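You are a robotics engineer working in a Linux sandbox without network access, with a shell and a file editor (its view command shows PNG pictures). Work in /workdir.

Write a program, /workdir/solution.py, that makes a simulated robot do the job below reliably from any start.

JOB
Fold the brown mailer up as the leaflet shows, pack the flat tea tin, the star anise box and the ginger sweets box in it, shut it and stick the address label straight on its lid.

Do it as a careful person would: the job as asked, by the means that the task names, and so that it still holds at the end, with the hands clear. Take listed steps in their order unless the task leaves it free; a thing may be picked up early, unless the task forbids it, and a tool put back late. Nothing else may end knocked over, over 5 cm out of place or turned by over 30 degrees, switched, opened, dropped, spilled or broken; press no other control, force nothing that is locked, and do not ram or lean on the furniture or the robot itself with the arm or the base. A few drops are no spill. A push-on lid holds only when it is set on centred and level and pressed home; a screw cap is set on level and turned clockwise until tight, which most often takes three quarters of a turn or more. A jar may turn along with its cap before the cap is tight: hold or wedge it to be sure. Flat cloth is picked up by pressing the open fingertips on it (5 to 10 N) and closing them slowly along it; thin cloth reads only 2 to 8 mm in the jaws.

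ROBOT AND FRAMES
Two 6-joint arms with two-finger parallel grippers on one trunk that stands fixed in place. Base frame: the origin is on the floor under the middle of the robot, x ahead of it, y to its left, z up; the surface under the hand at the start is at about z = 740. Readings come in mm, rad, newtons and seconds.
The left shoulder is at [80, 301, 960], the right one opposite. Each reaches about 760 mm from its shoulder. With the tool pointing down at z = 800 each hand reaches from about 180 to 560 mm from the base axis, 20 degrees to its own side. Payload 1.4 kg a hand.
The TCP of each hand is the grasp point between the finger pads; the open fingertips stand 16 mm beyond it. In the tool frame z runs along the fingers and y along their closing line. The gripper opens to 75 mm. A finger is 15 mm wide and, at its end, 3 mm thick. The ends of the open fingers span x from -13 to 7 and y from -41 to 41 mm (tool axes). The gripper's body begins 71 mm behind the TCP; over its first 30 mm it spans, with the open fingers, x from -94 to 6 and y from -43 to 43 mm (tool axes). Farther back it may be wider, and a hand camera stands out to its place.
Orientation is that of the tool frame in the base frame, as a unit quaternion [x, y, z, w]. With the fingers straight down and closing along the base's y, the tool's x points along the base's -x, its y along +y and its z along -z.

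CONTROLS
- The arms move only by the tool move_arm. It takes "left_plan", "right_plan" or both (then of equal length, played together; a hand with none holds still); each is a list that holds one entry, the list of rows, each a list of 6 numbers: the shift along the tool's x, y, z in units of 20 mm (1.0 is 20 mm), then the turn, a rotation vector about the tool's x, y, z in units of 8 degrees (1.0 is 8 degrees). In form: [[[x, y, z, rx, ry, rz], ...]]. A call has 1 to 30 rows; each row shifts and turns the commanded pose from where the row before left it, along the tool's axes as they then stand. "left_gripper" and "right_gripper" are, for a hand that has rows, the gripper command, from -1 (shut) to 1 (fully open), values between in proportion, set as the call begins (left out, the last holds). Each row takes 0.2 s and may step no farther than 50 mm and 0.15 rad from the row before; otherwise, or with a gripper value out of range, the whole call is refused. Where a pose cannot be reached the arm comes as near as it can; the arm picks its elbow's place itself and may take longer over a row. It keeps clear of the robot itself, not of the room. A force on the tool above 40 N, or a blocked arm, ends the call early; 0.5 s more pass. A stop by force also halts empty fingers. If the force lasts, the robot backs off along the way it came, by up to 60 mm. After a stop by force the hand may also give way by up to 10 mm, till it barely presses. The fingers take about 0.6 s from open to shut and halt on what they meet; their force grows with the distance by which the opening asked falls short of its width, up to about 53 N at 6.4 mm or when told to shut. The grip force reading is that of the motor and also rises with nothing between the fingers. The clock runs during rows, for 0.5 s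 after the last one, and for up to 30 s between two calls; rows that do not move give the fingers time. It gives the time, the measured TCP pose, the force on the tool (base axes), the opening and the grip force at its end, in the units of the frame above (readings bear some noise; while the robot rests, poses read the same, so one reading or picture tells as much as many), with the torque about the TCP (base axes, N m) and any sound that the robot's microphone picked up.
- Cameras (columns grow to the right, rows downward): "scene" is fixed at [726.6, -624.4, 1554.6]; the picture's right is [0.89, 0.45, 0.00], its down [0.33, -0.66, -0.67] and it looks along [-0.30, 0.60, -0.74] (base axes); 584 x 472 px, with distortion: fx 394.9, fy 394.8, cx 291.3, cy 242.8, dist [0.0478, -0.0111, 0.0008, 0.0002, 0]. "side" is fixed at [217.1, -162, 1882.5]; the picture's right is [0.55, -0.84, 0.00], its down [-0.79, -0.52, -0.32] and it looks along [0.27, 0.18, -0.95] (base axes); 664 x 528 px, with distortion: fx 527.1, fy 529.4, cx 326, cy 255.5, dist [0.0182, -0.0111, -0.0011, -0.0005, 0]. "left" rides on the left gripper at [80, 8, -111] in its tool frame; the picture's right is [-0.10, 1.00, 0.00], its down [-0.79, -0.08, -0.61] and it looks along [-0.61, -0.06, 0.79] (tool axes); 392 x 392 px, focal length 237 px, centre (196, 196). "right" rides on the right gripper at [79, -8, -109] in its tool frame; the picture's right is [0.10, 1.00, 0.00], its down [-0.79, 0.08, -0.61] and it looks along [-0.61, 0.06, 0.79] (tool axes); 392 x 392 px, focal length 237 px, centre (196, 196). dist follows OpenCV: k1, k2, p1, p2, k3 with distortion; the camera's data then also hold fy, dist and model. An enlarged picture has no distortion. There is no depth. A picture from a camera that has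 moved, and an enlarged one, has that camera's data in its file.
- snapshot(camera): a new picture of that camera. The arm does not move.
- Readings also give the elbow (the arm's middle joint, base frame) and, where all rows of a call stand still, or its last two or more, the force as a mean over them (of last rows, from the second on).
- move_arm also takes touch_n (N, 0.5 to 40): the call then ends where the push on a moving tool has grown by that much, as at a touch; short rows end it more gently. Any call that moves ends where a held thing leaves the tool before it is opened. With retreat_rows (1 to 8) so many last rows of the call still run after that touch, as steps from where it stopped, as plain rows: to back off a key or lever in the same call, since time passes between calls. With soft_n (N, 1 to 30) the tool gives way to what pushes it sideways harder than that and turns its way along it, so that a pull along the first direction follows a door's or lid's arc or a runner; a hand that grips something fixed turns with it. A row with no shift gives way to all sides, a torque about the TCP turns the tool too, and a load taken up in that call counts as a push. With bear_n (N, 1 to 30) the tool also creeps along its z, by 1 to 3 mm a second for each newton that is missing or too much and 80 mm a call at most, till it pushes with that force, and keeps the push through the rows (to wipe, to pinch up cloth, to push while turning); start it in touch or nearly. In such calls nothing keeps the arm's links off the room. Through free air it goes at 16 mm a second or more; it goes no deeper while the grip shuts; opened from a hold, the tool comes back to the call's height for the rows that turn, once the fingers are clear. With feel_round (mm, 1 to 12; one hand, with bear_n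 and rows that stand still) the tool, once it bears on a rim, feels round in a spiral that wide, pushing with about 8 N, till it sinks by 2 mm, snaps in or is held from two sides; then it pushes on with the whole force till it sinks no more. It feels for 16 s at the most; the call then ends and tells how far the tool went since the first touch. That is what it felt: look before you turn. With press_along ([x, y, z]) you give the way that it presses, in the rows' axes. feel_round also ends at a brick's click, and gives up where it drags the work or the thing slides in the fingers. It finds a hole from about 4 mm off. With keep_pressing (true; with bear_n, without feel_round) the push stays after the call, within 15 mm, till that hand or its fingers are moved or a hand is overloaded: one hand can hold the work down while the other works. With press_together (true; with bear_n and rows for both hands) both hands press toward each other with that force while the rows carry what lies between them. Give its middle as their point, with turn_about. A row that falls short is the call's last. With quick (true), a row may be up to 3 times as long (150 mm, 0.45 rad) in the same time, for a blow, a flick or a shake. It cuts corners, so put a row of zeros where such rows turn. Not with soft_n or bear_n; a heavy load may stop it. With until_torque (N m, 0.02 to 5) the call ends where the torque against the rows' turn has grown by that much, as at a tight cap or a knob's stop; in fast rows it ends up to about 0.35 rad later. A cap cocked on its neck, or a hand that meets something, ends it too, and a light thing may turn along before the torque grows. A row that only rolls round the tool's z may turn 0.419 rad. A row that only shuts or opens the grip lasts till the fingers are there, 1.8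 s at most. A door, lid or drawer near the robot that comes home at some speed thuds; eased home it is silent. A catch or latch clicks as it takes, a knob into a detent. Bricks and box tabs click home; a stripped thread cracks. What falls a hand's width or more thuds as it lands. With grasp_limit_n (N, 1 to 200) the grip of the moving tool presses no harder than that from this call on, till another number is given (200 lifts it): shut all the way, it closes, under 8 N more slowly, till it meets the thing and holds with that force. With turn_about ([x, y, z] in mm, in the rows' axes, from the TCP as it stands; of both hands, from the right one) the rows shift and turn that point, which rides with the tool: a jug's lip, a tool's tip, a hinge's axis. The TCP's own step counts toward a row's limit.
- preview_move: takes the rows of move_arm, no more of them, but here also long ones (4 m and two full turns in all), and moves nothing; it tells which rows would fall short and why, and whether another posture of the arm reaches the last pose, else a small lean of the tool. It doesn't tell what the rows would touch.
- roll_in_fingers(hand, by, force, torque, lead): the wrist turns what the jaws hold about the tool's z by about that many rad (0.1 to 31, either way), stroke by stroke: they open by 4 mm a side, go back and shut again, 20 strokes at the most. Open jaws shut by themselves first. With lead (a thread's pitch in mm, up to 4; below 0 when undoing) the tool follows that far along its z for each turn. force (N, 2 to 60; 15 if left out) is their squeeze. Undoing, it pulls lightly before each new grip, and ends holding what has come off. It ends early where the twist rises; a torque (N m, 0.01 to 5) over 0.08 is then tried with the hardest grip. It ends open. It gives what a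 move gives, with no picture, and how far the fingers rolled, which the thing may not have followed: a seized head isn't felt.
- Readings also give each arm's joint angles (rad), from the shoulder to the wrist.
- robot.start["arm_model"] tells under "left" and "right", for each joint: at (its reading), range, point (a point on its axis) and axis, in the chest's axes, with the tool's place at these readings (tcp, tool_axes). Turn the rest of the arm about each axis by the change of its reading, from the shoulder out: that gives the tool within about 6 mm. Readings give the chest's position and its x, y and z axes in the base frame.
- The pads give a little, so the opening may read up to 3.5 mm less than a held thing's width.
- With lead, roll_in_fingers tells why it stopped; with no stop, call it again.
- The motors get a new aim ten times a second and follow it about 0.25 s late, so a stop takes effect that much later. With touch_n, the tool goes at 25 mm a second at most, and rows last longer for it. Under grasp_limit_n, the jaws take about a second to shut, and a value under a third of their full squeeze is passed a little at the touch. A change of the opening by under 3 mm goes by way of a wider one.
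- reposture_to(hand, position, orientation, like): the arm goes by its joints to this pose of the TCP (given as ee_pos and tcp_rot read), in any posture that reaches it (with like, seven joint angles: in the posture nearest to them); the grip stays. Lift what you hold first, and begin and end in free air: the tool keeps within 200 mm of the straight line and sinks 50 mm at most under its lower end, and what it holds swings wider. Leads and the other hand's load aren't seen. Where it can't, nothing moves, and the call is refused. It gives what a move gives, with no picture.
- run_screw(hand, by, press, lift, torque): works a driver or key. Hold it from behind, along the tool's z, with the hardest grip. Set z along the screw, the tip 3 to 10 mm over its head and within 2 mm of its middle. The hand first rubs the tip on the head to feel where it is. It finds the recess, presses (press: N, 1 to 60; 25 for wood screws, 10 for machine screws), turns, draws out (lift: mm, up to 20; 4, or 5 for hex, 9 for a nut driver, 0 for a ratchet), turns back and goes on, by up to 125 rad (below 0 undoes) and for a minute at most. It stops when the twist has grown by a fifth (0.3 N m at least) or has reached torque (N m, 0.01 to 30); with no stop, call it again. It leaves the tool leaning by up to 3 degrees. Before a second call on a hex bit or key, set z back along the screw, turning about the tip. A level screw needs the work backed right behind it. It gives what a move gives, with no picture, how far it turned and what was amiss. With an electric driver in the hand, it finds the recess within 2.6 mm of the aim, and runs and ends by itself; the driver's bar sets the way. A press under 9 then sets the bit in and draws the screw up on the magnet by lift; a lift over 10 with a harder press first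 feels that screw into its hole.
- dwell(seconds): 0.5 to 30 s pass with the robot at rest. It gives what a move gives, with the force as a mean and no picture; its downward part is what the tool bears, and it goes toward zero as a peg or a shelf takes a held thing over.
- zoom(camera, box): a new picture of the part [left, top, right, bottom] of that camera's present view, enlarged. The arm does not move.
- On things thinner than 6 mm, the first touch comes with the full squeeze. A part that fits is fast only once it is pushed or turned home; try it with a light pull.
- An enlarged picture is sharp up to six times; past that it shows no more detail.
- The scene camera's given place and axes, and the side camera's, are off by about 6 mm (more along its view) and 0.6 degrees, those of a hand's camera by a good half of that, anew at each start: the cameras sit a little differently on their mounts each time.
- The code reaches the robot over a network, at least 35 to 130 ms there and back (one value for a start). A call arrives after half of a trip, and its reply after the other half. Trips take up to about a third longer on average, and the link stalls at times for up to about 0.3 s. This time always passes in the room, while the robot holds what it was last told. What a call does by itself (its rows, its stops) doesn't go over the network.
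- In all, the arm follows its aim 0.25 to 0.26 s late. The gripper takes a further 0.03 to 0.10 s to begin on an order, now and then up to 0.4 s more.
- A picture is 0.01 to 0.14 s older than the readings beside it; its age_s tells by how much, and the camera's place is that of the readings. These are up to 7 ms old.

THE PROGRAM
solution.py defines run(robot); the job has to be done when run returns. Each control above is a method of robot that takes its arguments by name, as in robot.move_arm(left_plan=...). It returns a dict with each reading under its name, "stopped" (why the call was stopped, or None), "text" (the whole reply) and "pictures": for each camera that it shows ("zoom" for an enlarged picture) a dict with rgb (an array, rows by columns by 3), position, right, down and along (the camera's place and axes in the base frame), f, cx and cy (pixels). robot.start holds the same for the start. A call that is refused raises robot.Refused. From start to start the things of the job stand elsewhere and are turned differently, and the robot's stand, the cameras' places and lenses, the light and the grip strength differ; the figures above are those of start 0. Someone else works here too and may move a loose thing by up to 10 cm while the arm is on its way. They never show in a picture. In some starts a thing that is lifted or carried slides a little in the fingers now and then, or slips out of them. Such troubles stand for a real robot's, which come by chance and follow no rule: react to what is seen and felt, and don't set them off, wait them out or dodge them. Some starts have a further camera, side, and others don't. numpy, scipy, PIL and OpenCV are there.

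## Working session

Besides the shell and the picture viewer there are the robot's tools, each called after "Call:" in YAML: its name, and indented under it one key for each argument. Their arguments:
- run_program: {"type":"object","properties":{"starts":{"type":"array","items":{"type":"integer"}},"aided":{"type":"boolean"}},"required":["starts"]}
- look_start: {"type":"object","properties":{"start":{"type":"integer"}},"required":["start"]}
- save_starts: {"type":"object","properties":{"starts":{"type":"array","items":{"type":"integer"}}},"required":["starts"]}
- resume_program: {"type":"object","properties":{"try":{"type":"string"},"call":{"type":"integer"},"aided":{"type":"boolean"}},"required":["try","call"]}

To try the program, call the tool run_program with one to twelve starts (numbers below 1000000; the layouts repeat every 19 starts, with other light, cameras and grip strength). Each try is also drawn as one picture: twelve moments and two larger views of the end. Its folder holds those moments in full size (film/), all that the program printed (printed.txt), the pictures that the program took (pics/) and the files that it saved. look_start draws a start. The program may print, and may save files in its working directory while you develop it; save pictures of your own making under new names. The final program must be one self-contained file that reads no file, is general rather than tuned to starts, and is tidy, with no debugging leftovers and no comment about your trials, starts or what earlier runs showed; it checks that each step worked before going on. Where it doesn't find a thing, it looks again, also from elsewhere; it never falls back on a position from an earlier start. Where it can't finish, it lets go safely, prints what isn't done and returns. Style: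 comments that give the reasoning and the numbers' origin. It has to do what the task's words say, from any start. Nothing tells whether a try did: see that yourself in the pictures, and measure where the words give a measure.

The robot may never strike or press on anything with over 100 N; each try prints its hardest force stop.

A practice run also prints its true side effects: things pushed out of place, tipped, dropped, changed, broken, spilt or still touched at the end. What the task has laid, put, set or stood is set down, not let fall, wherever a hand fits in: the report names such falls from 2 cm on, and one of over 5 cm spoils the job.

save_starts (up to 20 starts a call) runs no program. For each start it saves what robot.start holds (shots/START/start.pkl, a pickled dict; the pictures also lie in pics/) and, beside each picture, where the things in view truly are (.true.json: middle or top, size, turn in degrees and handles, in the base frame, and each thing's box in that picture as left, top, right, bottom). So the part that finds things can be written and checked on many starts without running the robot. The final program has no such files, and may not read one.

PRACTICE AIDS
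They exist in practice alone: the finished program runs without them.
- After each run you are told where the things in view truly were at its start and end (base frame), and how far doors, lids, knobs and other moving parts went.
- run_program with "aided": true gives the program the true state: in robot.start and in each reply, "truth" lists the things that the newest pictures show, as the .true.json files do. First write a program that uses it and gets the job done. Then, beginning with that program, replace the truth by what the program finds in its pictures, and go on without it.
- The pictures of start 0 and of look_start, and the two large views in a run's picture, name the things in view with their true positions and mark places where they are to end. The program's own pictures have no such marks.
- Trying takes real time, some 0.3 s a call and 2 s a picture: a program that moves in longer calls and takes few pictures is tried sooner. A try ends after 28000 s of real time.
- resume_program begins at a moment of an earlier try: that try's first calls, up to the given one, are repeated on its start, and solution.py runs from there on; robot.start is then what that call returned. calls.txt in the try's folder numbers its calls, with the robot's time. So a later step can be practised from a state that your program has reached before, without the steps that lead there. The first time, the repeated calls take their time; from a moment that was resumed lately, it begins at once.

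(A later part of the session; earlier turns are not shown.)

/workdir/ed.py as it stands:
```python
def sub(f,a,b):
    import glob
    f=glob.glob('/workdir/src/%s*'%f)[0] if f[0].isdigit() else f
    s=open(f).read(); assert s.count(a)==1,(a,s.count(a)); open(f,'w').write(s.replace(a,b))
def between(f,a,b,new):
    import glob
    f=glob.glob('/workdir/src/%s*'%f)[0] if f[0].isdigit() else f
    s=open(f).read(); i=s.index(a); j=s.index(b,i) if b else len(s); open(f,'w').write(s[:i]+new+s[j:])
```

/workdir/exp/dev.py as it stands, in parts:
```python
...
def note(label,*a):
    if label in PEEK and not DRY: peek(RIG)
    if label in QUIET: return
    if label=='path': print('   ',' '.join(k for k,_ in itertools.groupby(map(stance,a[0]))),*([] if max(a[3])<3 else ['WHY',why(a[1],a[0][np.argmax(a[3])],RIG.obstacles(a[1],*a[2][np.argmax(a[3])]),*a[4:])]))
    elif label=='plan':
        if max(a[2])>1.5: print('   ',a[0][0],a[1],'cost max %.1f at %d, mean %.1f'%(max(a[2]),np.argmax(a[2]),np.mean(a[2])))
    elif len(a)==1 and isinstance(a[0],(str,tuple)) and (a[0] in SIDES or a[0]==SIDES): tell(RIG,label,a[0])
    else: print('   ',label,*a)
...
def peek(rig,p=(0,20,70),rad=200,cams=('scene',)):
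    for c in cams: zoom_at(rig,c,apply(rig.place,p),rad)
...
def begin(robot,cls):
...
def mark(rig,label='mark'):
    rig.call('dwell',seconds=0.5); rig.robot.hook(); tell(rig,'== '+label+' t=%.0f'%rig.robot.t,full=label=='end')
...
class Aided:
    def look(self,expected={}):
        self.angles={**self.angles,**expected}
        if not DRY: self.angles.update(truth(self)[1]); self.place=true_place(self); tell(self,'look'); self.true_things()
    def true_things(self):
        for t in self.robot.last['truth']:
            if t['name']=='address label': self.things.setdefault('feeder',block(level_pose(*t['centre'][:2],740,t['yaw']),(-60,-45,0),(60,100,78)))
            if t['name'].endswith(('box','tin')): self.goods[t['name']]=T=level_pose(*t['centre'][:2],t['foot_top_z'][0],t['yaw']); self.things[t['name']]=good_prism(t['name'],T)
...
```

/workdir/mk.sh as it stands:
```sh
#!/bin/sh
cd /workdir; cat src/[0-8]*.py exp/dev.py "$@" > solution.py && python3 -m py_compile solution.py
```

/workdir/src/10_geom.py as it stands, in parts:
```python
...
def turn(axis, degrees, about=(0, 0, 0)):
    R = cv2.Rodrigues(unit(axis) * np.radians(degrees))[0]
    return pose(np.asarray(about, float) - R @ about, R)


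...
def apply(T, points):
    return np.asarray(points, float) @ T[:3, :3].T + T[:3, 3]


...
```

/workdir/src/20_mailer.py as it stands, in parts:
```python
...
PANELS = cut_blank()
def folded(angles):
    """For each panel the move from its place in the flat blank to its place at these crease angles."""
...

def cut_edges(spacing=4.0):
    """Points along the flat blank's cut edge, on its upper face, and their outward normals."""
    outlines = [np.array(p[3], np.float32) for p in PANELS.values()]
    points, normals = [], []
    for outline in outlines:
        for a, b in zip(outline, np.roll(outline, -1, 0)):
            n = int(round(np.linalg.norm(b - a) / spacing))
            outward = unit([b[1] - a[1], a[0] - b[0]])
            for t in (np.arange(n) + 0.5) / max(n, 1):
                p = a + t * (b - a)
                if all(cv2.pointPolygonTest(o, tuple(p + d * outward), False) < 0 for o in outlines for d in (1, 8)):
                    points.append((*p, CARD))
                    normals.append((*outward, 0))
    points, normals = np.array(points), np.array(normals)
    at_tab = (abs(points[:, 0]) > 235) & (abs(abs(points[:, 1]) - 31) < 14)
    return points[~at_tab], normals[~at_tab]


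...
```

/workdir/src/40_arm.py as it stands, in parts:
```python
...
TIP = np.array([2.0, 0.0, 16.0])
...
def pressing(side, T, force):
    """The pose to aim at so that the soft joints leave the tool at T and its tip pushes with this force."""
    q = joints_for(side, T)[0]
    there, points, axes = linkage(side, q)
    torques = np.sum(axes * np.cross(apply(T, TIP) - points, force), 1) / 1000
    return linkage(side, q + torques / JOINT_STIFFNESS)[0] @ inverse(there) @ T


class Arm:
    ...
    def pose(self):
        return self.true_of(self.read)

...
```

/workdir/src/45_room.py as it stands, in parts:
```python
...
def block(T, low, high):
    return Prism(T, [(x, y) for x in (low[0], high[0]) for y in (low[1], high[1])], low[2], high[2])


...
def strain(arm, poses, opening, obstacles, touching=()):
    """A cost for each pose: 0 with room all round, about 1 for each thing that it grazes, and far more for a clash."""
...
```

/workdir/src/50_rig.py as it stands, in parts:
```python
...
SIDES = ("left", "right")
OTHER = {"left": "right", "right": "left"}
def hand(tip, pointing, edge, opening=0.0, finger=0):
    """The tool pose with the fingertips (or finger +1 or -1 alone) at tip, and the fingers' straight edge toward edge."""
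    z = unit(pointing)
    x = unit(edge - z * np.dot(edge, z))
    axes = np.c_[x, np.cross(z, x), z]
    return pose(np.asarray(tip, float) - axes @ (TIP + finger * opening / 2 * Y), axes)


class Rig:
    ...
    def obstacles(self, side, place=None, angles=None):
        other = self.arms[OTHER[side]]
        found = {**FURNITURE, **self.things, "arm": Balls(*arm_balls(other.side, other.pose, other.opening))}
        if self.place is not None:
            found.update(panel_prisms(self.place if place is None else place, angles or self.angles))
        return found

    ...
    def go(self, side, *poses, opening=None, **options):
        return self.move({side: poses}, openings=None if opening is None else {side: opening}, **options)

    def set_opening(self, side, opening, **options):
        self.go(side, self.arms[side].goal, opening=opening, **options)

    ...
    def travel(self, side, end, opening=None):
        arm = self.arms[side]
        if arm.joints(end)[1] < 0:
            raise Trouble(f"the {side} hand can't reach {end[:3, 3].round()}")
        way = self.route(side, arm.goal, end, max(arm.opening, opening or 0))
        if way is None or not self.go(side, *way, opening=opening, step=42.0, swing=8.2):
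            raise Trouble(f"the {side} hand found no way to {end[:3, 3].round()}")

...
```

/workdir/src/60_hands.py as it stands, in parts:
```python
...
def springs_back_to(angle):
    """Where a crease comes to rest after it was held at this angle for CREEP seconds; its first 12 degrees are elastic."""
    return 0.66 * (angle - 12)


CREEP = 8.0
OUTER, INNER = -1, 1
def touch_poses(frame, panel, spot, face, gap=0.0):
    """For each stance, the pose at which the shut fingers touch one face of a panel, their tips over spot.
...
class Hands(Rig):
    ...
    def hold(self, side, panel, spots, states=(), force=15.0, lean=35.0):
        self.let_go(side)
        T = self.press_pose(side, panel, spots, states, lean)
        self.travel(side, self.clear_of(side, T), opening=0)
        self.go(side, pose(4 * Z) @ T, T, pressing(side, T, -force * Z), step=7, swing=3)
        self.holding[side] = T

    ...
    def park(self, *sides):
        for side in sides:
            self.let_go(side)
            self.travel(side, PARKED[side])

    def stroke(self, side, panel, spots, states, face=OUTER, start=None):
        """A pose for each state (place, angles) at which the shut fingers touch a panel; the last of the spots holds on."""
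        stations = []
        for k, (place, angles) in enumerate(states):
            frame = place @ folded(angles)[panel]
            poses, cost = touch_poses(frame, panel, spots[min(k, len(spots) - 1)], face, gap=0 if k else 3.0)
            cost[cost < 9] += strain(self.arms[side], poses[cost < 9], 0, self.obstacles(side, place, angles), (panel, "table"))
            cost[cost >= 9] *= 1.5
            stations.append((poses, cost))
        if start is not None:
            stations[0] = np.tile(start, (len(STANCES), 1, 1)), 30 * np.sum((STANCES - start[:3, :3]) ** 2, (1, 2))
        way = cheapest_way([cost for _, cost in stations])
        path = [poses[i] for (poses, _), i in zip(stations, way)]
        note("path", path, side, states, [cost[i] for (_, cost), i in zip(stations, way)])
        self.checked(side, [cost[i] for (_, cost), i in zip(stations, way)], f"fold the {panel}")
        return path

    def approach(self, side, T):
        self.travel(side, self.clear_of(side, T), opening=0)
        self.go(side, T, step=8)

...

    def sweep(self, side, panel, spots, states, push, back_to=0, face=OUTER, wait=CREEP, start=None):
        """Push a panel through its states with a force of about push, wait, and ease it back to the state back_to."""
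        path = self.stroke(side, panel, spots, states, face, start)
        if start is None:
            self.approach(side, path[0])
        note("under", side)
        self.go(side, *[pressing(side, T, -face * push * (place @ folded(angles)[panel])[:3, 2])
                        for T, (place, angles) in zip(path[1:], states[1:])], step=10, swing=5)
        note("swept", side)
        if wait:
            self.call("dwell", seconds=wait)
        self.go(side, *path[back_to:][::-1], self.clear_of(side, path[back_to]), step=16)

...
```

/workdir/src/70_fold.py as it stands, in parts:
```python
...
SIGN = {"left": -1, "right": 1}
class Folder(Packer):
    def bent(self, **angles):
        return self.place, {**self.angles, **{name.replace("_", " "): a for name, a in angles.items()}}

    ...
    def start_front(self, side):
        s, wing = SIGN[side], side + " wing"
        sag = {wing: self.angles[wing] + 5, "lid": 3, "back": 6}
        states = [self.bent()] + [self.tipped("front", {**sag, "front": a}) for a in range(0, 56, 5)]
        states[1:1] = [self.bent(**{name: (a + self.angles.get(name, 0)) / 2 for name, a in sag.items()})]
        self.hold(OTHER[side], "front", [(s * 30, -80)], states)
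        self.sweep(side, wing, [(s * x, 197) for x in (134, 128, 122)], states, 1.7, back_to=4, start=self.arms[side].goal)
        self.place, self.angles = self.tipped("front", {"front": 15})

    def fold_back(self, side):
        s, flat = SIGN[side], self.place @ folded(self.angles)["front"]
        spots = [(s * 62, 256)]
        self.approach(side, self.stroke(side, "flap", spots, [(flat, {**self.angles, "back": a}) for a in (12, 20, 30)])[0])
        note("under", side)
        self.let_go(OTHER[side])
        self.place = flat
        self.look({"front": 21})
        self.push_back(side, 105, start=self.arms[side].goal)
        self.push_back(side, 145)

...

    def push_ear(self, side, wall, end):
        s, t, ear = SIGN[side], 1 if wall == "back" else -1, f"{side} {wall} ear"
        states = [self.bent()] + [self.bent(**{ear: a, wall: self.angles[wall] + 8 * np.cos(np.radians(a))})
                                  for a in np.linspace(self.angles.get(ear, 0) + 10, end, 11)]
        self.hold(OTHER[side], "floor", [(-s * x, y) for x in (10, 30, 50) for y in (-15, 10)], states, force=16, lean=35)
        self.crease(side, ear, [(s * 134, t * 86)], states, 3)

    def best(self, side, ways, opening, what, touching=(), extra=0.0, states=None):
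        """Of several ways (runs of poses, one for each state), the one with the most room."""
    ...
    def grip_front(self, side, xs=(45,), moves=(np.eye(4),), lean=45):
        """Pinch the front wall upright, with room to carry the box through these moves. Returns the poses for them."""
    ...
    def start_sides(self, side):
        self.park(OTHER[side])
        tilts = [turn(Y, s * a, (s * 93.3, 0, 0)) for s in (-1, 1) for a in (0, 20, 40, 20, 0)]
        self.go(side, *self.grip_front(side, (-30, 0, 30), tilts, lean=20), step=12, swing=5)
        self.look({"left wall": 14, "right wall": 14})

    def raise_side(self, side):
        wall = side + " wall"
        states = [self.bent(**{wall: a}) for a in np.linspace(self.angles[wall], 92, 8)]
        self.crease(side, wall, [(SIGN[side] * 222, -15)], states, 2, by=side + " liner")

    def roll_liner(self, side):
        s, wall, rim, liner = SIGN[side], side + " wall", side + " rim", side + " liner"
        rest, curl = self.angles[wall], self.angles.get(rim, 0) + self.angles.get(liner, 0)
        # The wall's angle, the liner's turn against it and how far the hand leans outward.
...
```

Call:
resume_program:
  try: "runs/025_start5"
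  call: 262
  aided: true

```text
start 5: the program ran to its end; ended at 724 s after 26 calls; force stops 0; side effects: parcel front is still touched; parcel left inner is still touched; picture: runs/026_start5/film.png
truly, at the start (base frame, mm): brown mailer middle [351.0, 77.0, 741.0], turned -101.0 degrees; flat tea tin middle [357.0, 367.0, 748.0], turned 117.0 degrees; brown mailer inside top [355.0, 76.0, 743.0], turned -101.0 degrees; star anise box middle [500.0, 462.0, 748.0], turned 99.0 degrees; ginger sweets box middle [573.0, 297.0, 748.0], turned -51.0 degrees; address label middle [387.0, -320.0, 815.0], turned -79.0 degrees; brown mailer right front ear middle [238.0, -20.0, 741.0], turned to -0.0 degrees (shut 90.0, open 0.0); brown mailer left inner wall middle [390.0, 276.0, 741.0], turned to 0.0 degrees (shut 90.0, open 0.0); brown mailer right outer wall middle [327.0, -49.0, 741.0], turned to -0.0 degrees (shut 90.0, open 0.0); brown mailer right wall top middle [319.0, -86.0, 741.0], turned to 0.0 degrees (shut 90.0, open 0.0); brown mailer left wall top middle [383.0, 239.0, 741.0], turned to 0.0 degrees (shut 90.0, open 0.0); brown mailer front wall middle [259.0, 94.0, 741.0], turned to 0.0 degrees (shut 90.0, open 0.0); brown mailer right inner wall middle [312.0, -123.0, 741.0], turned to 0.0 degrees (shut 90.0, open 0.0); brown mailer left outer wall middle [375.0, 202.0, 741.0], turned to -0.0 degrees (shut 90.0, open 0.0); brown mailer left front ear middle [283.0, 208.0, 741.0], turned to -0.0 degrees (shut 90.0, open 0.0); brown mailer right back ear middle [419.0, -55.0, 741.0], turned to 0.0 degrees (shut 90.0, open 0.0)
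truly, at the end (base frame, mm): brown mailer middle [406.0, 32.0, 742.0], turned -94.0 degrees; flat tea tin middle [357.0, 367.0, 748.0], turned 117.0 degrees; brown mailer inside top [410.0, 32.0, 743.0], turned -94.0 degrees; star anise box middle [577.0, 493.0, 748.0], turned 95.0 degrees; ginger sweets box middle [418.0, 561.0, 748.0], turned -54.0 degrees; address label middle [387.0, -320.0, 815.0], turned -79.0 degrees; brown mailer left front ear middle [380.0, 125.0, 775.0], turned to 89.5 degrees (shut 90.0, open 0.0); brown mailer left inner wall middle [412.0, 107.0, 784.0], turned to 107.1 degrees (shut 90.0, open 0.0); brown mailer left outer wall middle [413.0, 126.0, 776.0], turned to 89.0 degrees (shut 90.0, open 0.0); brown mailer left wall top middle [413.0, 124.0, 813.0], turned to 49.2 degrees (shut 90.0, open 0.0); brown mailer right front ear middle [366.0, -57.0, 775.0], turned to 85.6 degrees (shut 90.0, open 0.0); brown mailer front wall middle [347.0, 37.0, 776.0], turned to 89.1 degrees (shut 90.0, open 0.0); brown mailer left back ear middle [450.0, 119.0, 778.0], turned to 89.3 degrees (shut 90.0, open 0.0); brown mailer right outer wall middle [397.0, -95.0, 750.0], turned to 13.7 degrees (shut 90.0, open 0.0); brown mailer right back ear middle [437.0, -59.0, 778.0], turned to 93.1 degrees (shut 90.0, open 0.0); brown mailer left lid wing middle [479.0, 134.0, 867.0], turned to 9.9 degrees (shut 90.0, open 0.0)
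truly, parts that move: brown mailer right front ear turns from 90 (shut) to 0 (open) degrees: -0 at the start, -0 to 85.6 on the way, 85.6 at the end; brown mailer left inner wall turns from 90 (shut) to 0 (open) degrees: 0 at the start, -0.1 to 123.6 on the way, 107.1 at the end; brown mailer right outer wall turns from 90 (shut) to 0 (open) degrees: -0 at the start, -0 to 14.2 on the way, 13.7 at the end; brown mailer right wall top turns from 90 (shut) to 0 (open) degrees: 0 at the start, 0 to 1.1 on the way, 1 at the end; brown mailer left wall top turns from 90 (shut) to 0 (open) degrees: 0 at the start, 0 to 65.4 on the way, 49.2 at the end; brown mailer front wall turns from 90 (shut) to 0 (open) degrees: 0 at the start, 0 to 91.3 on the way, 89.1 at the end; brown mailer right inner wall turns from 90 (shut) to 0 (open) degrees: 0 at the start, 0 to 0.4 on the way, 0.4 at the end; brown mailer left outer wall turns from 90 (shut) to 0 (open) degrees: -0 at the start, -0 to 90.4 on the way, 89 at the end
#265 pinch 8: box 403,35,745 y-95 tilt2 front=91 Lliner=123 Lrim=48 |l tip -90,-8,39 err -2,-1,-1 F -3,-0,-3 op 14.1
#266 down 10: box 399,34,742 y-94 tilt1 Lrim=53 |l tip -91,-13,36 err 1,6,3 F 1,4,-0 op 10.9
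#267 down 20: box 398,34,742 y-93 Lliner=122 Lrim=56 |l tip -91,-17,34 err 5,15,8 F -2,-1,4 op 10.5
#268 down 30: box 397,34,741 y-93 Lliner=120 Lrim=58 |l tip -93,-24,26 err 8,20,7 F -2,-1,5 op 9.7
#269 down 40: box 395,35,742 y-92 back=81 Lrim=60 |l tip -93,-33,21 err 12,25,7 F -2,2,3 op 9.7
#273 pinch 14: box 408,34,744 y-95 tilt1 front=89 Lliner=122 Lrim=57 |l tip -92,-13,39 err -3,-6,-1 F -1,-0,1 op 9.1
#274 down 10: box 406,33,743 y-95 tilt1 Lliner=120 Lrim=59 |l tip -91,-16,37 err 1,3,4 F -2,-1,0 op 8.8
#275 down 20: box 405,32,742 y-94 |l tip -91,-19,33 err 6,12,8 F -2,1,5 op 8.8
#276 down 30: box 404,32,742 y-94 Lliner=119 Lrim=60 |l tip -91,-21,31 err 9,23,12 F 1,2,13 op 9.0
#277 down 40: |l tip -91,-23,26 err 13,34,12 F 0,4,15 op 9.0
#281 pinch 22: box 409,35,744 y-95 tilt1 Lliner=122 Lrim=58 |l tip -93,-13,39 err -4,-7,-1 F 1,3,-3 op 8.5
#282 down 10: box 408,34,743 y-95 tilt1 Lliner=120 Lrim=59 |l tip -92,-15,37 err 0,4,4 F -1,0,0 op 8.5
#283 down 20: box 406,32,742 y-94 |l tip -91,-18,34 err 5,14,8 F 0,2,7 op 8.5
#284 down 30: Lrim=60 |l tip -92,-20,32 err 9,25,12 F -0,2,17 op 8.5
#285 down 40: Lliner=119 |l tip -93,-23,30 err 12,34,16 F -1,3,20 op 8.5
#288 == end t=724: box 406,32,742 y-94 back=82 flap=-1 front=89 LBear=89 LFear=90 Lliner=107 Lrim=49 Lwall=89 Lwing=10 lid=9 RBear=93 RFear=86 Rrim=1 Rwall=14
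```

```bash
cd /workdir && python3 - <<'E'
from ed import *
between('70','        # The wall\'s angle, the liner',None,'''        # The wall's angle, the liner's turn against it, the finger's distance from the fold and the hand's lean outward.
        stages = [(rest - 6, curl, 48, 68), (70, curl, 48, 55), (90, curl + 10, 48, 48)]
        stages += [(90, a, d, 88 - a) for a, d in ((45, 44), (62, 36), (76, 24), (88, 14)) if a > curl + 10]
        states = [self.bent(**{wall: w, rim: 0.7 * a, liner: 0.3 * a}) for w, a, _, _ in stages]
        frames = [folded(angles)[liner] for _, angles in states]
        tips = [pose(apply(F, (s * (169.1 + d), 0, 0))) @ turn(Y, s * out) for F, (_, _, d, out) in zip(frames, stages)]
        forces = [240 / (d + 6 + 70 * (w < 90)) * (self.place @ F)[:3, 2] for F, (w, _, d, _) in zip(frames, stages)]
        for z, force in ((66, 14), (58, 12), (48, 8), (36, 3)):
            tips.append(pose((s * 75, 0, z)))
            forces.append(-force * Z)
            states.append(self.bent(**{wall: 90, rim: 90, liner: 60}))
        choices = [(y, lean, flip) for y in (-16, -6, 4) for lean in (18, 25, 32, 39) for flip in (1, -1)]
        ways = [[self.place @ T @ pose((s * 10, y, 0)) @ turn(X, lean) @ hand((0, 0, 0), -Z, flip * Y) for T in tips]
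                for y, lean, flip in choices]
        way = self.best(side, ways, 20, "roll the liner over", (wall, rim, liner), [abs(c[0]) / 30 for c in choices], states)
        self.travel(side, way[0] @ pose(-20 * Z), opening=20)
        self.go(side, way[0], step=8)
        for T, force in list(zip(way, forces))[1:]:
            self.go(side, pressing(side, T, force), step=6, swing=4)
            note("swept", side)
        self.set_opening(side, 0)
        note("swept", side)
        self.set_opening(side, 30)
        self.go(side, pose(55 * Z) @ way[-1])
        self.look({wall: 90, rim: 90, liner: 90, side + " front ear": 90, side + " back ear": 90})
''')
E
cat > exp/a.py <<'E'
class J(Aided,Folder): pass
def run(robot):
    rig=begin(robot,J); rig.true_things()
    rig.roll_liner('left'); peek(rig)
    mark(rig,'end')
E
./mk.sh exp/a.py && python3 dry.py 25:5 247
```

```text
    -68/20/100 -65/31/106 -63/37/111 -61/42/114 -48/55/131 -29/62/153 -5/65/180 WHY -5/65/180 room 57 | left front ear 1@1,14 | left wall -1@4,14 | left rim 2@-8,-16 | left liner -4@-4,8
    l roll the liner over cost max 3.6 at 10, mean 0.4
dry ok: 17 calls, 23 s, cpu 0
```

Call:
resume_program:
  try: "runs/025_start5"
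  call: 247
  aided: true

```text
start 5: the program ran to its end; ended at 697 s after 17 calls; force stops 0; side effects: parcel front is still touched; parcel left inner is still touched; picture: runs/027_start5/film.png
truly, at the start (base frame, mm): brown mailer middle [351.0, 77.0, 741.0], turned -101.0 degrees; flat tea tin middle [357.0, 367.0, 748.0], turned 117.0 degrees; brown mailer inside top [355.0, 76.0, 743.0], turned -101.0 degrees; star anise box middle [500.0, 462.0, 748.0], turned 99.0 degrees; ginger sweets box middle [573.0, 297.0, 748.0], turned -51.0 degrees; address label middle [387.0, -320.0, 815.0], turned -79.0 degrees; brown mailer right front ear middle [238.0, -20.0, 741.0], turned to -0.0 degrees (shut 90.0, open 0.0); brown mailer left inner wall middle [390.0, 276.0, 741.0], turned to 0.0 degrees (shut 90.0, open 0.0); brown mailer right outer wall middle [327.0, -49.0, 741.0], turned to -0.0 degrees (shut 90.0, open 0.0); brown mailer right wall top middle [319.0, -86.0, 741.0], turned to 0.0 degrees (shut 90.0, open 0.0); brown mailer left wall top middle [383.0, 239.0, 741.0], turned to 0.0 degrees (shut 90.0, open 0.0); brown mailer front wall middle [259.0, 94.0, 741.0], turned to 0.0 degrees (shut 90.0, open 0.0); brown mailer right inner wall middle [312.0, -123.0, 741.0], turned to 0.0 degrees (shut 90.0, open 0.0); brown mailer left outer wall middle [375.0, 202.0, 741.0], turned to -0.0 degrees (shut 90.0, open 0.0); brown mailer left front ear middle [283.0, 208.0, 741.0], turned to -0.0 degrees (shut 90.0, open 0.0); brown mailer right back ear middle [419.0, -55.0, 741.0], turned to 0.0 degrees (shut 90.0, open 0.0)
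truly, at the end (base frame, mm): brown mailer middle [404.0, 37.0, 742.0], turned -94.0 degrees; flat tea tin middle [357.0, 367.0, 748.0], turned 117.0 degrees; brown mailer inside top [408.0, 37.0, 744.0], turned -94.0 degrees; star anise box middle [577.0, 493.0, 748.0], turned 95.0 degrees; ginger sweets box middle [418.0, 561.0, 748.0], turned -54.0 degrees; address label middle [387.0, -320.0, 815.0], turned -79.0 degrees; brown mailer left inner wall middle [412.0, 142.0, 818.0], turned to 60.1 degrees (shut 90.0, open 0.0); brown mailer right front ear middle [366.0, -53.0, 777.0], turned to 85.6 degrees (shut 90.0, open 0.0); brown mailer front wall middle [345.0, 41.0, 777.0], turned to 89.2 degrees (shut 90.0, open 0.0); brown mailer left front ear middle [378.0, 130.0, 776.0], turned to 87.7 degrees (shut 90.0, open 0.0); brown mailer left wall top middle [414.0, 173.0, 799.0], turned to 40.9 degrees (shut 90.0, open 0.0); brown mailer left back ear middle [450.0, 129.0, 779.0], turned to 80.4 degrees (shut 90.0, open 0.0); brown mailer left outer wall middle [412.0, 151.0, 769.0], turned to 51.8 degrees (shut 90.0, open 0.0); brown mailer left lid wing middle [482.0, 140.0, 867.0], turned to 9.9 degrees (shut 90.0, open 0.0); brown mailer right outer wall middle [396.0, -90.0, 751.0], turned to 13.6 degrees (shut 90.0, open 0.0); brown mailer right back ear middle [438.0, -54.0, 780.0], turned to 93.1 degrees (shut 90.0, open 0.0)
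truly, parts that move: brown mailer right front ear turns from 90 (shut) to 0 (open) degrees: -0 at the start, -0 to 85.6 on the way, 85.6 at the end; brown mailer left inner wall turns from 90 (shut) to 0 (open) degrees: 0 at the start, -0.1 to 105.7 on the way, 60.1 at the end; brown mailer right outer wall turns from 90 (shut) to 0 (open) degrees: -0 at the start, -0 to 14.2 on the way, 13.6 at the end; brown mailer right wall top turns from 90 (shut) to 0 (open) degrees: 0 at the start, 0 to 1.1 on the way, 1 at the end; brown mailer left wall top turns from 90 (shut) to 0 (open) degrees: 0 at the start, 0 to 78.9 on the way, 40.9 at the end; brown mailer front wall turns from 90 (shut) to 0 (open) degrees: 0 at the start, 0 to 90 on the way, 89.2 at the end; brown mailer right inner wall turns from 90 (shut) to 0 (open) degrees: 0 at the start, 0 to 0.4 on the way, 0.4 at the end; brown mailer left outer wall turns from 90 (shut) to 0 (open) degrees: -0 at the start, -0 to 90.4 on the way, 51.8 at the end
    -68/20/100 -65/31/106 -63/37/111 -61/42/114 -48/55/131 -29/62/153 -5/65/180 WHY -5/65/180 room 57 | left front ear 1@1,14 | left wall -1@4,14 | left rim 2@-8,-16 | left liner -4@-4,8
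    l roll the liner over cost max 3.6 at 10, mean 0.4
#250 swept: box 404,31,742 y-95 LBear=84 Lrim=3 Lwall=72 |l tip -137,-8,113 err 1,-1,0 F -2,2,-2 op 20.0
#251 swept: LBear=90 LFear=90 Lliner=8 Lrim=9 Lwall=90 |l tip -86,-10,118 err -1,-0,-1 F -2,0,-2 op 19.9
#252 swept: LBear=92 Lliner=14 Lrim=33 |l tip -63,-10,104 err 2,1,5 F -3,-3,5 op 19.9
#253 swept: LBear=93 Lrim=49 |l tip -59,-9,93 err 7,3,8 F -1,-4,5 op 19.7
#254 swept: LBear=87 LFear=89 Lliner=11 Lrim=79 Lwall=81 |l tip -68,-9,81 err 7,7,8 F 0,-0,5 op 19.9
#255 swept: Lliner=22 Lrim=75 |l tip -70,-9,76 err 18,11,10 F 0,-3,10 op 19.7
#256 swept: LBear=88 Lliner=80 Lrim=40 Lwall=84 |l tip -69,-9,70 err 22,14,14 F 4,-4,19 op 19.5
#257 swept: box 402,34,742 y-94 LBear=89 Lliner=100 Lrim=53 Lwall=89 |l tip -70,-12,57 err 20,9,8 F 4,-2,3 op 19.7
#258 swept: Lliner=104 Lrim=54 |l tip -69,-9,49 err 19,7,7 F 2,-3,6 op 19.6
#259 swept: box 403,35,742 y-94 Lliner=106 |l tip -68,-5,41 err 19,5,7 F 5,-0,5 op 19.6
#260 swept: Lliner=103 |l tip -74,-6,38 err 12,4,4 F 3,-1,2
#262 look: box 404,37,742 y-94 tilt1 LBear=81 LFear=88 Lliner=60 Lrim=41 Lwall=52
#264 == end t=697: box 404,37,742 y-94 tilt1 back=80 flap=-1 front=89 LBear=80 LFear=88 Lliner=60 Lrim=41 Lwall=52 Lwing=10 lid=9 RBear=93 RFear=86 Rrim=1 Rwall=14
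```

```bash
cd /workdir && python3 - <<'E'
from ed import *
between('70','    def roll_liner',None,'''    def roll(self, side, opening, leans):
        """Stand a side wall up and turn its liner inward with one of the open fingers. Returns the poses of the stages.

        leans gives, for each turn of the liner against the wall, how far the hand leans outward.
        """
        s, wall, rim, liner = SIGN[side], side + " wall", side + " rim", side + " liner"
        rest, curl = self.angles[wall], self.angles.get(rim, 0) + self.angles.get(liner, 0)
        lean = np.interp(curl, list(leans), list(leans.values()))
        stages = [(w, curl, lean + (90 - w) / 2) for w in (rest - 5, (rest + 90) / 2, 90)]
        stages += [(90, a, out) for a, out in leans.items() if a > curl + 5]
        states = [self.bent(**{wall: w, rim: 0.6 * a, liner: 0.4 * a}) for w, a, _ in stages]
        frames = [folded(angles)[liner] for _, angles in states]
        tips = [pose(apply(F, (s * 211, 0, 0))) @ turn(Y, s * out) for F, (_, _, out) in zip(frames, stages)]
        choices = [(y, lean, flip) for y in (-16, -6, 4) for lean in (18, 25, 32, 39) for flip in (1, -1)]
        ways = [[self.place @ T @ pose((s * opening / 2, y, 0)) @ turn(X, lean) @ hand((0, 0, 0), -Z, flip * Y) for T in tips]
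                for y, lean, flip in choices]
        way = self.best(side, ways, opening, "roll the liner over", (wall, rim, liner), [abs(c[0]) / 30 for c in choices], states)
        self.travel(side, way[0] @ pose(-20 * Z), opening=opening)
        self.go(side, *way[:3], step=8, swing=4)
        for T, F in zip(way[3:], frames[3:]):
            self.go(side, pressing(side, T, 6 * (self.place @ F)[:3, 2]), step=8, swing=4)
            note("swept", side)
        return way

    def crease_rim(self, side):
        way = self.roll(side, 30, {0: 48, 25: 42, 45: 32, 62: 20, 78: 7, 90: 0})
        for force in (12, 18, 24):
            self.go(side, pressing(side, pose(-4 * Z) @ way[-1], -force * Z), step=5)
            note("swept", side)
        self.go(side, *way[:3:-1], *way[1::-1], way[0] @ pose(-20 * Z), step=12)
        self.look({side + " wall": 50, side + " rim": 52, side + " liner": 15})

    def roll_liner(self, side):
        s = SIGN[side]
        upright = self.roll(side, 52, {20: 42, 50: 31, 70: 24, 90: 16, 108: 7, 118: 0})[-1][:3, :3]
        for opening, z in ((42, 50), (34, 42), (25, 36), (16, 33)):
            T = pose(apply(self.place, (s * (95 - opening / 2), -6, z)) - upright @ TIP, upright)
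            self.go(side, pressing(side, T, -4 * Z), opening=opening, step=12)
            note("swept", side)
        self.set_opening(side, 0)
        note("swept", side)
        self.set_opening(side, 30)
        self.go(side, pose(55 * Z) @ T)
        self.look({f"{side} {name}": 90 for name in ("wall", "rim", "liner", "front ear", "back ear")})
''')
E
cat > exp/a.py <<'E'
class J(Aided,Folder): pass
def run(robot):
    rig=begin(robot,J); rig.true_things()
    rig.crease_rim('left'); mark(rig)
    rig.roll_liner('left'); peek(rig)
    mark(rig,'end')
E
./mk.sh exp/a.py && python3 dry.py 25:5 247
```

```text
    -62/13/98 -59/25/107 -55/35/116 -52/39/120 -45/46/130 -34/53/146 -16/57/167 -5/58/180
    -47/32/120 -40/40/132 -33/45/143 -24/48/156 -13/50/169 -5/51/180
dry ok: 26 calls, 40 s, cpu 0
```

Call:
resume_program:
  try: "runs/025_start5"
  call: 247
  aided: true

```text
start 5: the program ran to its end; ended at 715 s after 26 calls; force stops 0; side effects: parcel front is still touched; parcel left inner is still touched; picture: runs/028_start5/film.png
truly, at the start (base frame, mm): brown mailer middle [351.0, 77.0, 741.0], turned -101.0 degrees; flat tea tin middle [357.0, 367.0, 748.0], turned 117.0 degrees; brown mailer inside top [355.0, 76.0, 743.0], turned -101.0 degrees; star anise box middle [500.0, 462.0, 748.0], turned 99.0 degrees; ginger sweets box middle [573.0, 297.0, 748.0], turned -51.0 degrees; address label middle [387.0, -320.0, 815.0], turned -79.0 degrees; brown mailer right front ear middle [238.0, -20.0, 741.0], turned to -0.0 degrees (shut 90.0, open 0.0); brown mailer left inner wall middle [390.0, 276.0, 741.0], turned to 0.0 degrees (shut 90.0, open 0.0); brown mailer right outer wall middle [327.0, -49.0, 741.0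], turned to -0.0 degrees (shut 90.0, open 0.0); brown mailer right wall top middle [319.0, -86.0, 741.0], turned to 0.0 degrees (shut 90.0, open 0.0); brown mailer left wall top middle [383.0, 239.0, 741.0], turned to 0.0 degrees (shut 90.0, open 0.0); brown mailer front wall middle [259.0, 94.0, 741.0], turned to 0.0 degrees (shut 90.0, open 0.0); brown mailer right inner wall middle [312.0, -123.0, 741.0], turned to 0.0 degrees (shut 90.0, open 0.0); brown mailer left outer wall middle [375.0, 202.0, 741.0], turned to -0.0 degrees (shut 90.0, open 0.0); brown mailer left front ear middle [283.0, 208.0, 741.0], turned to -0.0 degrees (shut 90.0, open 0.0); brown mailer right back ear middle [419.0, -55.0, 741.0], turned to 0.0 degrees (shut 90.0, open 0.0)
truly, at the end (base frame, mm): brown mailer middle [406.0, 33.0, 742.0], turned -95.0 degrees; flat tea tin middle [357.0, 367.0, 748.0], turned 117.0 degrees; star anise box middle [577.0, 493.0, 748.0], turned 95.0 degrees; ginger sweets box middle [418.0, 561.0, 748.0], turned -54.0 degrees; address label middle [387.0, -320.0, 815.0], turned -79.0 degrees; brown mailer left inner wall middle [413.0, 121.0, 819.0], turned to 65.7 degrees (shut 90.0, open 0.0); brown mailer right front ear middle [365.0, -56.0, 775.0], turned to 85.6 degrees (shut 90.0, open 0.0); brown mailer front wall middle [347.0, 37.0, 777.0], turned to 89.6 degrees (shut 90.0, open 0.0); brown mailer left wall top middle [416.0, 155.0, 808.0], turned to 38.1 degrees (shut 90.0, open 0.0); brown mailer left front ear middle [381.0, 126.0, 776.0], turned to 87.8 degrees (shut 90.0, open 0.0); brown mailer left outer wall middle [415.0, 141.0, 774.0], turned to 63.5 degrees (shut 90.0, open 0.0); brown mailer left back ear middle [453.0, 122.0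, 781.0], turned to 82.2 degrees (shut 90.0, open 0.0); brown mailer left lid wing middle [486.0, 133.0, 868.0], turned to 9.9 degrees (shut 90.0, open 0.0); brown mailer right outer wall middle [395.0, -94.0, 749.0], turned to 13.6 degrees (shut 90.0, open 0.0); brown mailer right back ear middle [438.0, -59.0, 779.0], turned to 93.1 degrees (shut 90.0, open 0.0); brown mailer lid middle [481.0, 25.0, 867.0], turned to 8.0 degrees (shut 90.0, open 0.0)
truly, parts that move: brown mailer right front ear turns from 90 (shut) to 0 (open) degrees: -0 at the start, -0 to 85.6 on the way, 85.6 at the end; brown mailer left inner wall turns from 90 (shut) to 0 (open) degrees: 0 at the start, 0 to 124.8 on the way, 65.7 at the end; brown mailer right outer wall turns from 90 (shut) to 0 (open) degrees: -0 at the start, -0 to 13.7 on the way, 13.6 at the end; brown mailer right wall top turns from 90 (shut) to 0 (open) degrees: 0 at the start, 0 to 1 on the way, 1 at the end; brown mailer left wall top turns from 90 (shut) to 0 (open) degrees: 0 at the start, 0 to 69.8 on the way, 38.1 at the end; brown mailer front wall turns from 90 (shut) to 0 (open) degrees: 0 at the start, 0 to 89.9 on the way, 89.6 at the end; brown mailer right inner wall turns from 90 (shut) to 0 (open) degrees: 0 at the start, 0 to 0 on the way, 0 at the end; brown mailer left outer wall turns from 90 (shut) to 0 (open) degrees: -0 at the start, -0 to 90.5 on the way, 63.5 at the end
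    -62/13/98 -59/25/107 -55/35/116 -52/39/120 -45/46/130 -34/53/146 -16/57/167 -5/58/180
#250 swept: box 404,31,741 y-95 LBear=91 LFear=90 Lliner=13 Lrim=17 Lwall=90 |l tip -83,1,106 err -3,3,0 F -3,0,-3 op 30.0
#251 swept: LBear=92 Lrim=35 |l tip -72,0,99 err -2,4,3 F -3,-0,-0 op 30.0
#252 swept: LBear=94 Lrim=49 |l tip -66,0,92 err -0,5,5 F -3,-2,3 op 30.0
#253 swept: LBear=96 Lliner=16 Lrim=62 |l tip -61,0,83 err 2,5,6 F -2,-3,2 op 30.0
#254 swept: Lliner=23 Lrim=66 |l tip -60,0,77 err 4,5,7 F -3,-4,4 op 30.0
#255 swept: LBear=98 Lliner=29 Lrim=70 |l tip -62,0,73 err 6,14,14 F -0,-1,17 op 30.0
#256 swept: Lliner=32 |l tip -62,-0,72 err 9,22,18 F 3,-2,19 op 30.0
#257 swept: LBear=95 Lliner=59 Lrim=65 |l tip -64,-2,69 err 11,30,20 F -1,-1,19 op 30.0
#258 look: box 406,31,742 y-95 LBear=80 LFear=88 Lliner=34 Lrim=37 Lwall=51
#259 == mark t=697:
    -47/33/121 -39/40/133 -31/45/145 -24/48/156 -14/50/169 -5/51/180
#262 swept: back=77 LBear=88 LFear=89 Lliner=50 Lrim=55 Lwall=85 |l tip -75,-4,64 err 2,4,5 F -0,-2,3 op 51.9
#263 swept: Lliner=66 Lrim=51 |l tip -75,-2,56 err 8,5,7 F 2,1,0 op 52.1
#264 swept: Lliner=77 Lrim=47 Lwall=86 |l tip -77,-1,54 err 10,5,7 F -1,-3,3 op 52.1
#265 swept: box 405,31,741 y-95 LBear=90 Lliner=73 Lrim=58 Lwall=88 |l tip -75,-10,51 err 2,3,6 F 0,3,1 op 42.1
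#266 swept: LBear=92 Lliner=90 Lrim=52 Lwall=90 |l tip -78,-9,44 err 3,4,7 F 1,3,0 op 34.2
#267 swept: box 406,30,742 y-95 Lliner=104 Lrim=49 |l tip -82,-7,42 err 3,6,11 F -1,-6,15 op 25.6
#268 swept: box 408,29,742 y-95 back=78 LBear=89 Lliner=113 |l tip -85,-4,40 err 4,9,12 F -1,-6,17 op 19.0
#269 swept: box 409,29,742 y-95 Lliner=125 Lrim=53 |l tip -89,-4,39 err 1,9,11 F -2,-6,11 op 8.5
#271 look: box 406,33,742 y-95 LBear=82 LFear=88 Lliner=66 Lrim=38 Lwall=64 lid=8
#273 == end t=715: box 406,33,742 y-95 back=79 flap=-1 front=90 LBear=82 LFear=88 Lliner=66 Lrim=38 Lwall=64 Lwing=10 lid=8 RBear=93 RFear=86 Rrim=1 Rwall=14
```

```bash
cd /workdir && python3 - <<'E'
from ed import *
sub('20','def cut_edges','''def panel_at(spot):
    return max(PANELS, key=lambda name: cv2.pointPolygonTest(np.array(PANELS[name][3], np.float32), np.array(spot, float), True))


def cut_edges''')
between('60','    def stroke(','        if start is not None','''    def stroke(self, side, spots, states, face=OUTER, start=None):
        """A pose for each state (place, angles) at which the shut fingers touch the card at that state's spot."""
        stations = []
        for k, (spot, (place, angles)) in enumerate(zip(spots, states)):
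            panel = panel_at(spot)
            poses, cost = touch_poses(place @ folded(angles)[panel], panel, spot, face, gap=0 if k else 3.0)
            cost[cost < 9] += strain(self.arms[side], poses[cost < 9], 0, self.obstacles(side, place, angles), (panel, "table"))
            cost[cost >= 9] *= 1.5
            stations.append((poses, cost))
''')
between('60','    def sweep(','        note("swept"','''    def sweep(self, side, spots, states, push, back_to=0, face=OUTER, wait=CREEP, start=None):
        """Push the card through its states, wait, and ease it back to the state back_to.

        The last of the spots holds for all further states; push is the force needed at first and at the end.
        """
        spots = spots + spots[-1:] * len(states)
        path = self.stroke(side, spots, states, face, start)
        if start is None:
            self.approach(side, path[0])
        note("under", side)
        aims = [pressing(side, T, -face * force * (place @ folded(angles)[panel_at(spot)])[:3, 2])
                for T, spot, (place, angles), force in zip(path, spots, states, np.linspace(*push, len(path)))]
        self.go(side, *aims[1:], step=10, swing=5)
''')
sub('70','self.sweep(side, wing, [(s * x, 197) for x in (134, 128, 122)], states, 1.7','self.sweep(side, [(s * x, 197) for x in (134, 128, 122, 116)], states, (1.5, 1.8)')
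sub('70','self.stroke(side, "flap", spots, [','self.stroke(side, 3 * spots, [')
between('70','        self.push_back(side, 145)','    def push_ear','''        self.push_back(side, 149)

    def push_back(self, side, end, start=None):
        s, rest = SIGN[side], self.angles["back"]
        states = [self.bent(back=max(rest, 12))] + [self.bent(back=a, lid=8) for a in np.linspace(rest + 12, end, 10)]
        panel, spot = ("floor", (-s * 40, -10)) if end < 120 else (OTHER[side] + " wall", (-s * 135, -25))
        if end > 100:
            self.hold(OTHER[side], panel, [spot], states, force=18, lean=45)
        spots = [(s * 62, np.interp(angles["back"], (106, 135), (256, 185))) for _, angles in states]
        self.crease(side, "back", spots, states, (1.5, 2.4 if end < 120 else 4), start=start)

    def push_front(self, side, end):
        s = SIGN[side]
        states = [self.bent(front=a) for a in np.linspace(self.angles["front"], end, 8)]
        panel, spot, x = ("floor", (-s * 25, -10), 68) if end < 120 else (OTHER[side] + " wall", (-s * 102, 25), -5)
        self.hold(OTHER[side], panel, [spot], states, force=20, lean=45)
        self.crease(side, "front", [(s * x, -118 if end < 120 else -112)], states, (6, 8) if end < 120 else (2, 12))

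    def crease(self, side, name, spots, states, push, start=None):
        end = states[-1][1][name]
        self.farthest[name] = max(self.farthest.get(name, 0), end if end > 120 else end - 14)
        rest = min(springs_back_to(self.farthest[name]), end)
        back_to = sum(angles[name] < rest - 6 for _, angles in states[1:])
        self.sweep(side, spots, states, push, back_to, wait=CREEP * (end > 120), start=start)
        self.look({name: rest})

''')
sub('70','states, 3)','states, (2.5, 3.3))')
between('70','    def raise_side','    def roll(','''    def raise_side(self, side):
        s, wall, rim, liner = SIGN[side], side + " wall", side + " rim", side + " liner"
        states = [self.bent(**{wall: a}) for a in np.linspace(self.angles[wall], 80, 6)]
        states += [self.bent(**{wall: 90, rim: a / 2, liner: a / 2}) for a in np.linspace(12, 120, 7)]
        self.sweep(side, [(s * 222, -10)], states, (1, 5), back_to=8)
        self.look({wall: 50, rim: 32, liner: 32})

''')
sub('70','''            self.go(side, pressing(side, T, 6 * (self.place @ F)[:3, 2]), step=8, swing=4)
            note("swept", side)
''','''            self.go(side, pressing(side, T, 6 * (self.place @ F)[:3, 2]), step=8, swing=4)
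            note("roll", side)
''')
sub('exp/dev.py',"    def true_things(self):\n","""    def true_things(self):
        self.things['leaflet']=block(np.eye(4),(660,-600,740),(900,-170,1010))
""")
E
cat > exp/a.py <<'E'
class J(Aided,Folder): pass
def run(robot):
    rig=begin(robot,J); rig.true_things(); QUIET.update(['under','path'])
    rig.push_front('left',149); rig.push_back('left',149); mark(rig,'walls')
    for h in SIDES:
        for w in('back','front'): rig.push_ear(h,w,138)
    mark(rig,'ears'); rig.start_sides('left'); mark(rig,'tilted')
    rig.park('left'); rig.grip_front('right'); rig.look(); rig.raise_side('left'); peek(rig); mark(rig,'curled')
    rig.push_back('left',94); mark(rig,'erect')
    rig.roll_liner('left'); peek(rig)
    mark(rig,'end')
E
./mk.sh exp/a.py && python3 dry.py 22:5 140
```

```text
    r hold the floor down cost max 5.5 at 0, mean 5.5
    r hold the floor down cost max 2.7 at 0, mean 2.7
    l hold the floor down cost max 13.9 at 0, mean 13.9Traceback (most recent call last):
  File "/workdir/dry.py", line 31, in <module>
    t0=time.time(); m=Mock(); run(m); print('dry ok: %d calls, %.0f s, cpu %.0f'%(m.n-n,m.t-t,time.time()-t0))
                              ~~~^^^
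  File "<string>", line 1220, in run
  File "<string>", line 1002, in push_ear
  File "<string>", line 773, in hold
  File "<string>", line 768, in press_pose
  File "<string>", line 754, in checked
Trouble: the left hand has no room to hold the floor down
```

```bash
cd /workdir && python3 - <<'E'
from ed import *
between('70','        states = [self.bent()] + [self.bent(**{ear','        self.crease(side, ear','''        gives = 9 * (wall == "back")
        states = [self.bent()] + [self.bent(**{ear: a, wall: self.angles[wall] + gives * np.cos(np.radians(a + 30))})
                                  for a in np.linspace(self.angles.get(ear, 0) + 10, end, 11)]
''')
sub('exp/a.py',"        for w in(","        rig.park(h); rig.grip_front(OTHER[h]); rig.look()\n        for w in(")
E
./mk.sh exp/a.py && python3 dry.py 22:5 140
```

```text
    l hold the front wall cost max 1.6 at 0, mean 1.6
    l hold the front wall cost max 1.9 at 2, mean 1.5
dry ok: 94 calls, 273 s, cpu 23
```

Call:
resume_program:
  try: "runs/022_start5"
  call: 140
  aided: true

```text
start 5: the program ran to its end; ended at 669 s after 93 calls; force stops 0; side effects: parcel front is still touched; parcel left inner is still touched; picture: runs/029_start5/film.png
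truly, at the start (base frame, mm): brown mailer middle [351.0, 77.0, 741.0], turned -101.0 degrees; flat tea tin middle [357.0, 367.0, 748.0], turned 117.0 degrees; brown mailer inside top [355.0, 76.0, 743.0], turned -101.0 degrees; star anise box middle [500.0, 462.0, 748.0], turned 99.0 degrees; ginger sweets box middle [573.0, 297.0, 748.0], turned -51.0 degrees; address label middle [387.0, -320.0, 815.0], turned -79.0 degrees; brown mailer right front ear middle [238.0, -20.0, 741.0], turned to -0.0 degrees (shut 90.0, open 0.0); brown mailer left inner wall middle [390.0, 276.0, 741.0], turned to 0.0 degrees (shut 90.0, open 0.0); brown mailer right outer wall middle [327.0, -49.0, 741.0], turned to -0.0 degrees (shut 90.0, open 0.0); brown mailer right wall top middle [319.0, -86.0, 741.0], turned to 0.0 degrees (shut 90.0, open 0.0); brown mailer left wall top middle [383.0, 239.0, 741.0], turned to 0.0 degrees (shut 90.0, open 0.0); brown mailer front wall middle [259.0, 94.0, 741.0], turned to 0.0 degrees (shut 90.0, open 0.0); brown mailer right inner wall middle [312.0, -123.0, 741.0], turned to 0.0 degrees (shut 90.0, open 0.0); brown mailer left outer wall middle [375.0, 202.0, 741.0], turned to -0.0 degrees (shut 90.0, open 0.0); brown mailer left front ear middle [283.0, 208.0, 741.0], turned to -0.0 degrees (shut 90.0, open 0.0); brown mailer right back ear middle [419.0, -55.0, 741.0], turned to 0.0 degrees (shut 90.0, open 0.0)
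truly, at the end (base frame, mm): brown mailer middle [416.0, 32.0, 743.0], turned -95.0 degrees; flat tea tin middle [357.0, 367.0, 748.0], turned 117.0 degrees; brown mailer inside top [420.0, 32.0, 744.0], turned -95.0 degrees; star anise box middle [577.0, 493.0, 748.0], turned 95.0 degrees; ginger sweets box middle [418.0, 561.0, 748.0], turned -54.0 degrees; address label middle [387.0, -320.0, 815.0], turned -79.0 degrees; brown mailer left inner wall middle [424.0, 118.0, 818.0], turned to 72.8 degrees (shut 90.0, open 0.0); brown mailer right front ear middle [375.0, -56.0, 776.0], turned to 88.1 degrees (shut 90.0, open 0.0); brown mailer left wall top middle [427.0, 153.0, 810.0], turned to 33.5 degrees (shut 90.0, open 0.0); brown mailer front wall middle [357.0, 37.0, 777.0], turned to 89.1 degrees (shut 90.0, open 0.0); brown mailer left front ear middle [391.0, 125.0, 778.0], turned to 88.5 degrees (shut 90.0, open 0.0); brown mailer left outer wall middle [426.0, 139.0, 776.0], turned to 65.2 degrees (shut 90.0, open 0.0); brown mailer left back ear middle [462.0, 121.0, 780.0], turned to 84.0 degrees (shut 90.0, open 0.0); brown mailer left lid wing middle [497.0, 131.0, 870.0], turned to 2.4 degrees (shut 90.0, open 0.0); brown mailer right outer wall middle [404.0, -94.0, 749.0], turned to 13.4 degrees (shut 90.0, open 0.0); brown mailer right back ear middle [445.0, -63.0, 778.0], turned to 86.3 degrees (shut 90.0, open 0.0)
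truly, parts that move: brown mailer right front ear turns from 90 (shut) to 0 (open) degrees: -0 at the start, -16.7 to 149.8 on the way, 88.1 at the end; brown mailer left inner wall turns from 90 (shut) to 0 (open) degrees: 0 at the start, -0.1 to 119.9 on the way, 72.8 at the end; brown mailer right outer wall turns from 90 (shut) to 0 (open) degrees: -0 at the start, -0 to 31.5 on the way, 13.4 at the end; brown mailer right wall top turns from 90 (shut) to 0 (open) degrees: 0 at the start, -0.1 to 1.2 on the way, 1.1 at the end; brown mailer left wall top turns from 90 (shut) to 0 (open) degrees: 0 at the start, 0 to 59.7 on the way, 33.5 at the end; brown mailer front wall turns from 90 (shut) to 0 (open) degrees: 0 at the start, 0 to 143.9 on the way, 89.1 at the end; brown mailer right inner wall turns from 90 (shut) to 0 (open) degrees: 0 at the start, 0 to 0.1 on the way, 0.1 at the end; brown mailer left outer wall turns from 90 (shut) to 0 (open) degrees: -0 at the start, -0 to 90.4 on the way, 65.2 at the end
#146 swept: box 407,32,741 y-96 front=141 LFear=-6 RFear=-7 |l tip 5,-15,36 err 4,6,13 F -2,-10,14
#148 look: box 408,33,741 y-96 front=86 LFear=-5 RFear=-5
#156 swept: front=84 LBear=-3 Lwing=6 lid=18 RBear=-8 |l tip -57,-50,68 err 8,4,12 F -2,6,4
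#158 look: box 407,33,742 y-96 back=84 front=82 Lwing=9 lid=6 RBear=-1
#159 == walls t=425:
#164 look: back=81 front=90
#167 swept: box 407,33,741 y-95 back=74 LBear=143 |l tip -59,38,38 err 0,-2,0 F -2,-2,2
#169 look: LBear=84
#172 swept: box 411,31,742 y-96 LFear=149 |l tip -58,-31,29 err 0,1,-1 F -1,-1,-2
#174 look: LFear=88
#180 look: box 409,31,742 y-96
#183 swept: box 407,32,742 y-96 back=68 front=91 RBear=148 |r tip 59,46,42 err 3,0,-2 F 3,-2,1
#185 look: box 407,33,742 y-96 RBear=87
#188 swept: box 414,33,742 y-95 back=69 front=89 RFear=150 |r tip 58,-31,28 err 0,3,-2 F -0,4,-2
#190 look: box 413,33,742 y-95 RFear=89
#191 == ears t=557:
    l hold the front wall cost max 1.6 at 2, mean 1.4
#199 look: box 413,30,742 y-95 Lwall=14 lid=5 Rwall=14
#200 == tilted t=579:
#206 look: box 414,30,742 y-95
#210 swept: LBear=93 LFear=90 Lliner=81 Lrim=40 Lwall=90 |l tip -42,-11,49 err 8,2,5 F 1,-1,6
#212 look: box 415,30,741 y-95 LBear=84 LFear=88 Lliner=47 Lrim=28 Lwall=49
#214 == curled t=625:
#217 swept: box 414,30,744 y-95 tilt3 back=89 flap=-1 front=92 Lwing=-5 lid=10 |l tip -61,35,196 err 0,5,-0 F -2,7,1
#218 look: box 414,30,742 y-95 back=84 front=90 Lwing=2 lid=6
#219 == erect t=643:
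#222 roll: LBear=89 Lliner=65 Lrim=41 Lwall=85 |l tip -74,-10,64 err 2,6,3 F -2,0,3 op 52.2
#223 roll: Lliner=75 Lrim=49 Lwall=84 |l tip -78,-12,54 err 4,4,3 F -2,-3,2 op 52.2
#224 roll: Lliner=83 Lwall=85 |l tip -80,-12,50 err 6,4,2 F -3,-4,3 op 52.4
#225 swept: Lliner=85 Lwall=88 |l tip -75,-12,47 err 1,0,1 F -1,-4,4 op 42.6
#226 swept: back=83 LBear=90 LFear=90 Lliner=93 Lrim=55 Lwall=90 |l tip -80,-10,39 err 0,2,2 F -0,-1,4 op 32.6
#227 swept: Lliner=105 |l tip -84,-11,33 err 1,2,1 F -1,-1,3 op 24.5
#228 swept: Lliner=116 |l tip -88,-10,30 err 1,2,1 F 2,4,-0 op 16.1
#229 swept: Lliner=120 Lrim=60 |l tip -90,-10,29 err -1,2,0 F 0,1,2 op 8.7
#231 look: box 416,32,743 y-95 tilt1 LBear=85 LFear=89 Lliner=72 Lrim=33 Lwall=67
#233 == end t=668: box 416,32,743 y-95 tilt1 back=83 flap=-1 front=89 LBear=84 LFear=88 Lliner=73 Lrim=34 Lwall=65 Lwing=2 lid=6 RBear=86 RFear=88 Rrim=1 Rwall=13
```

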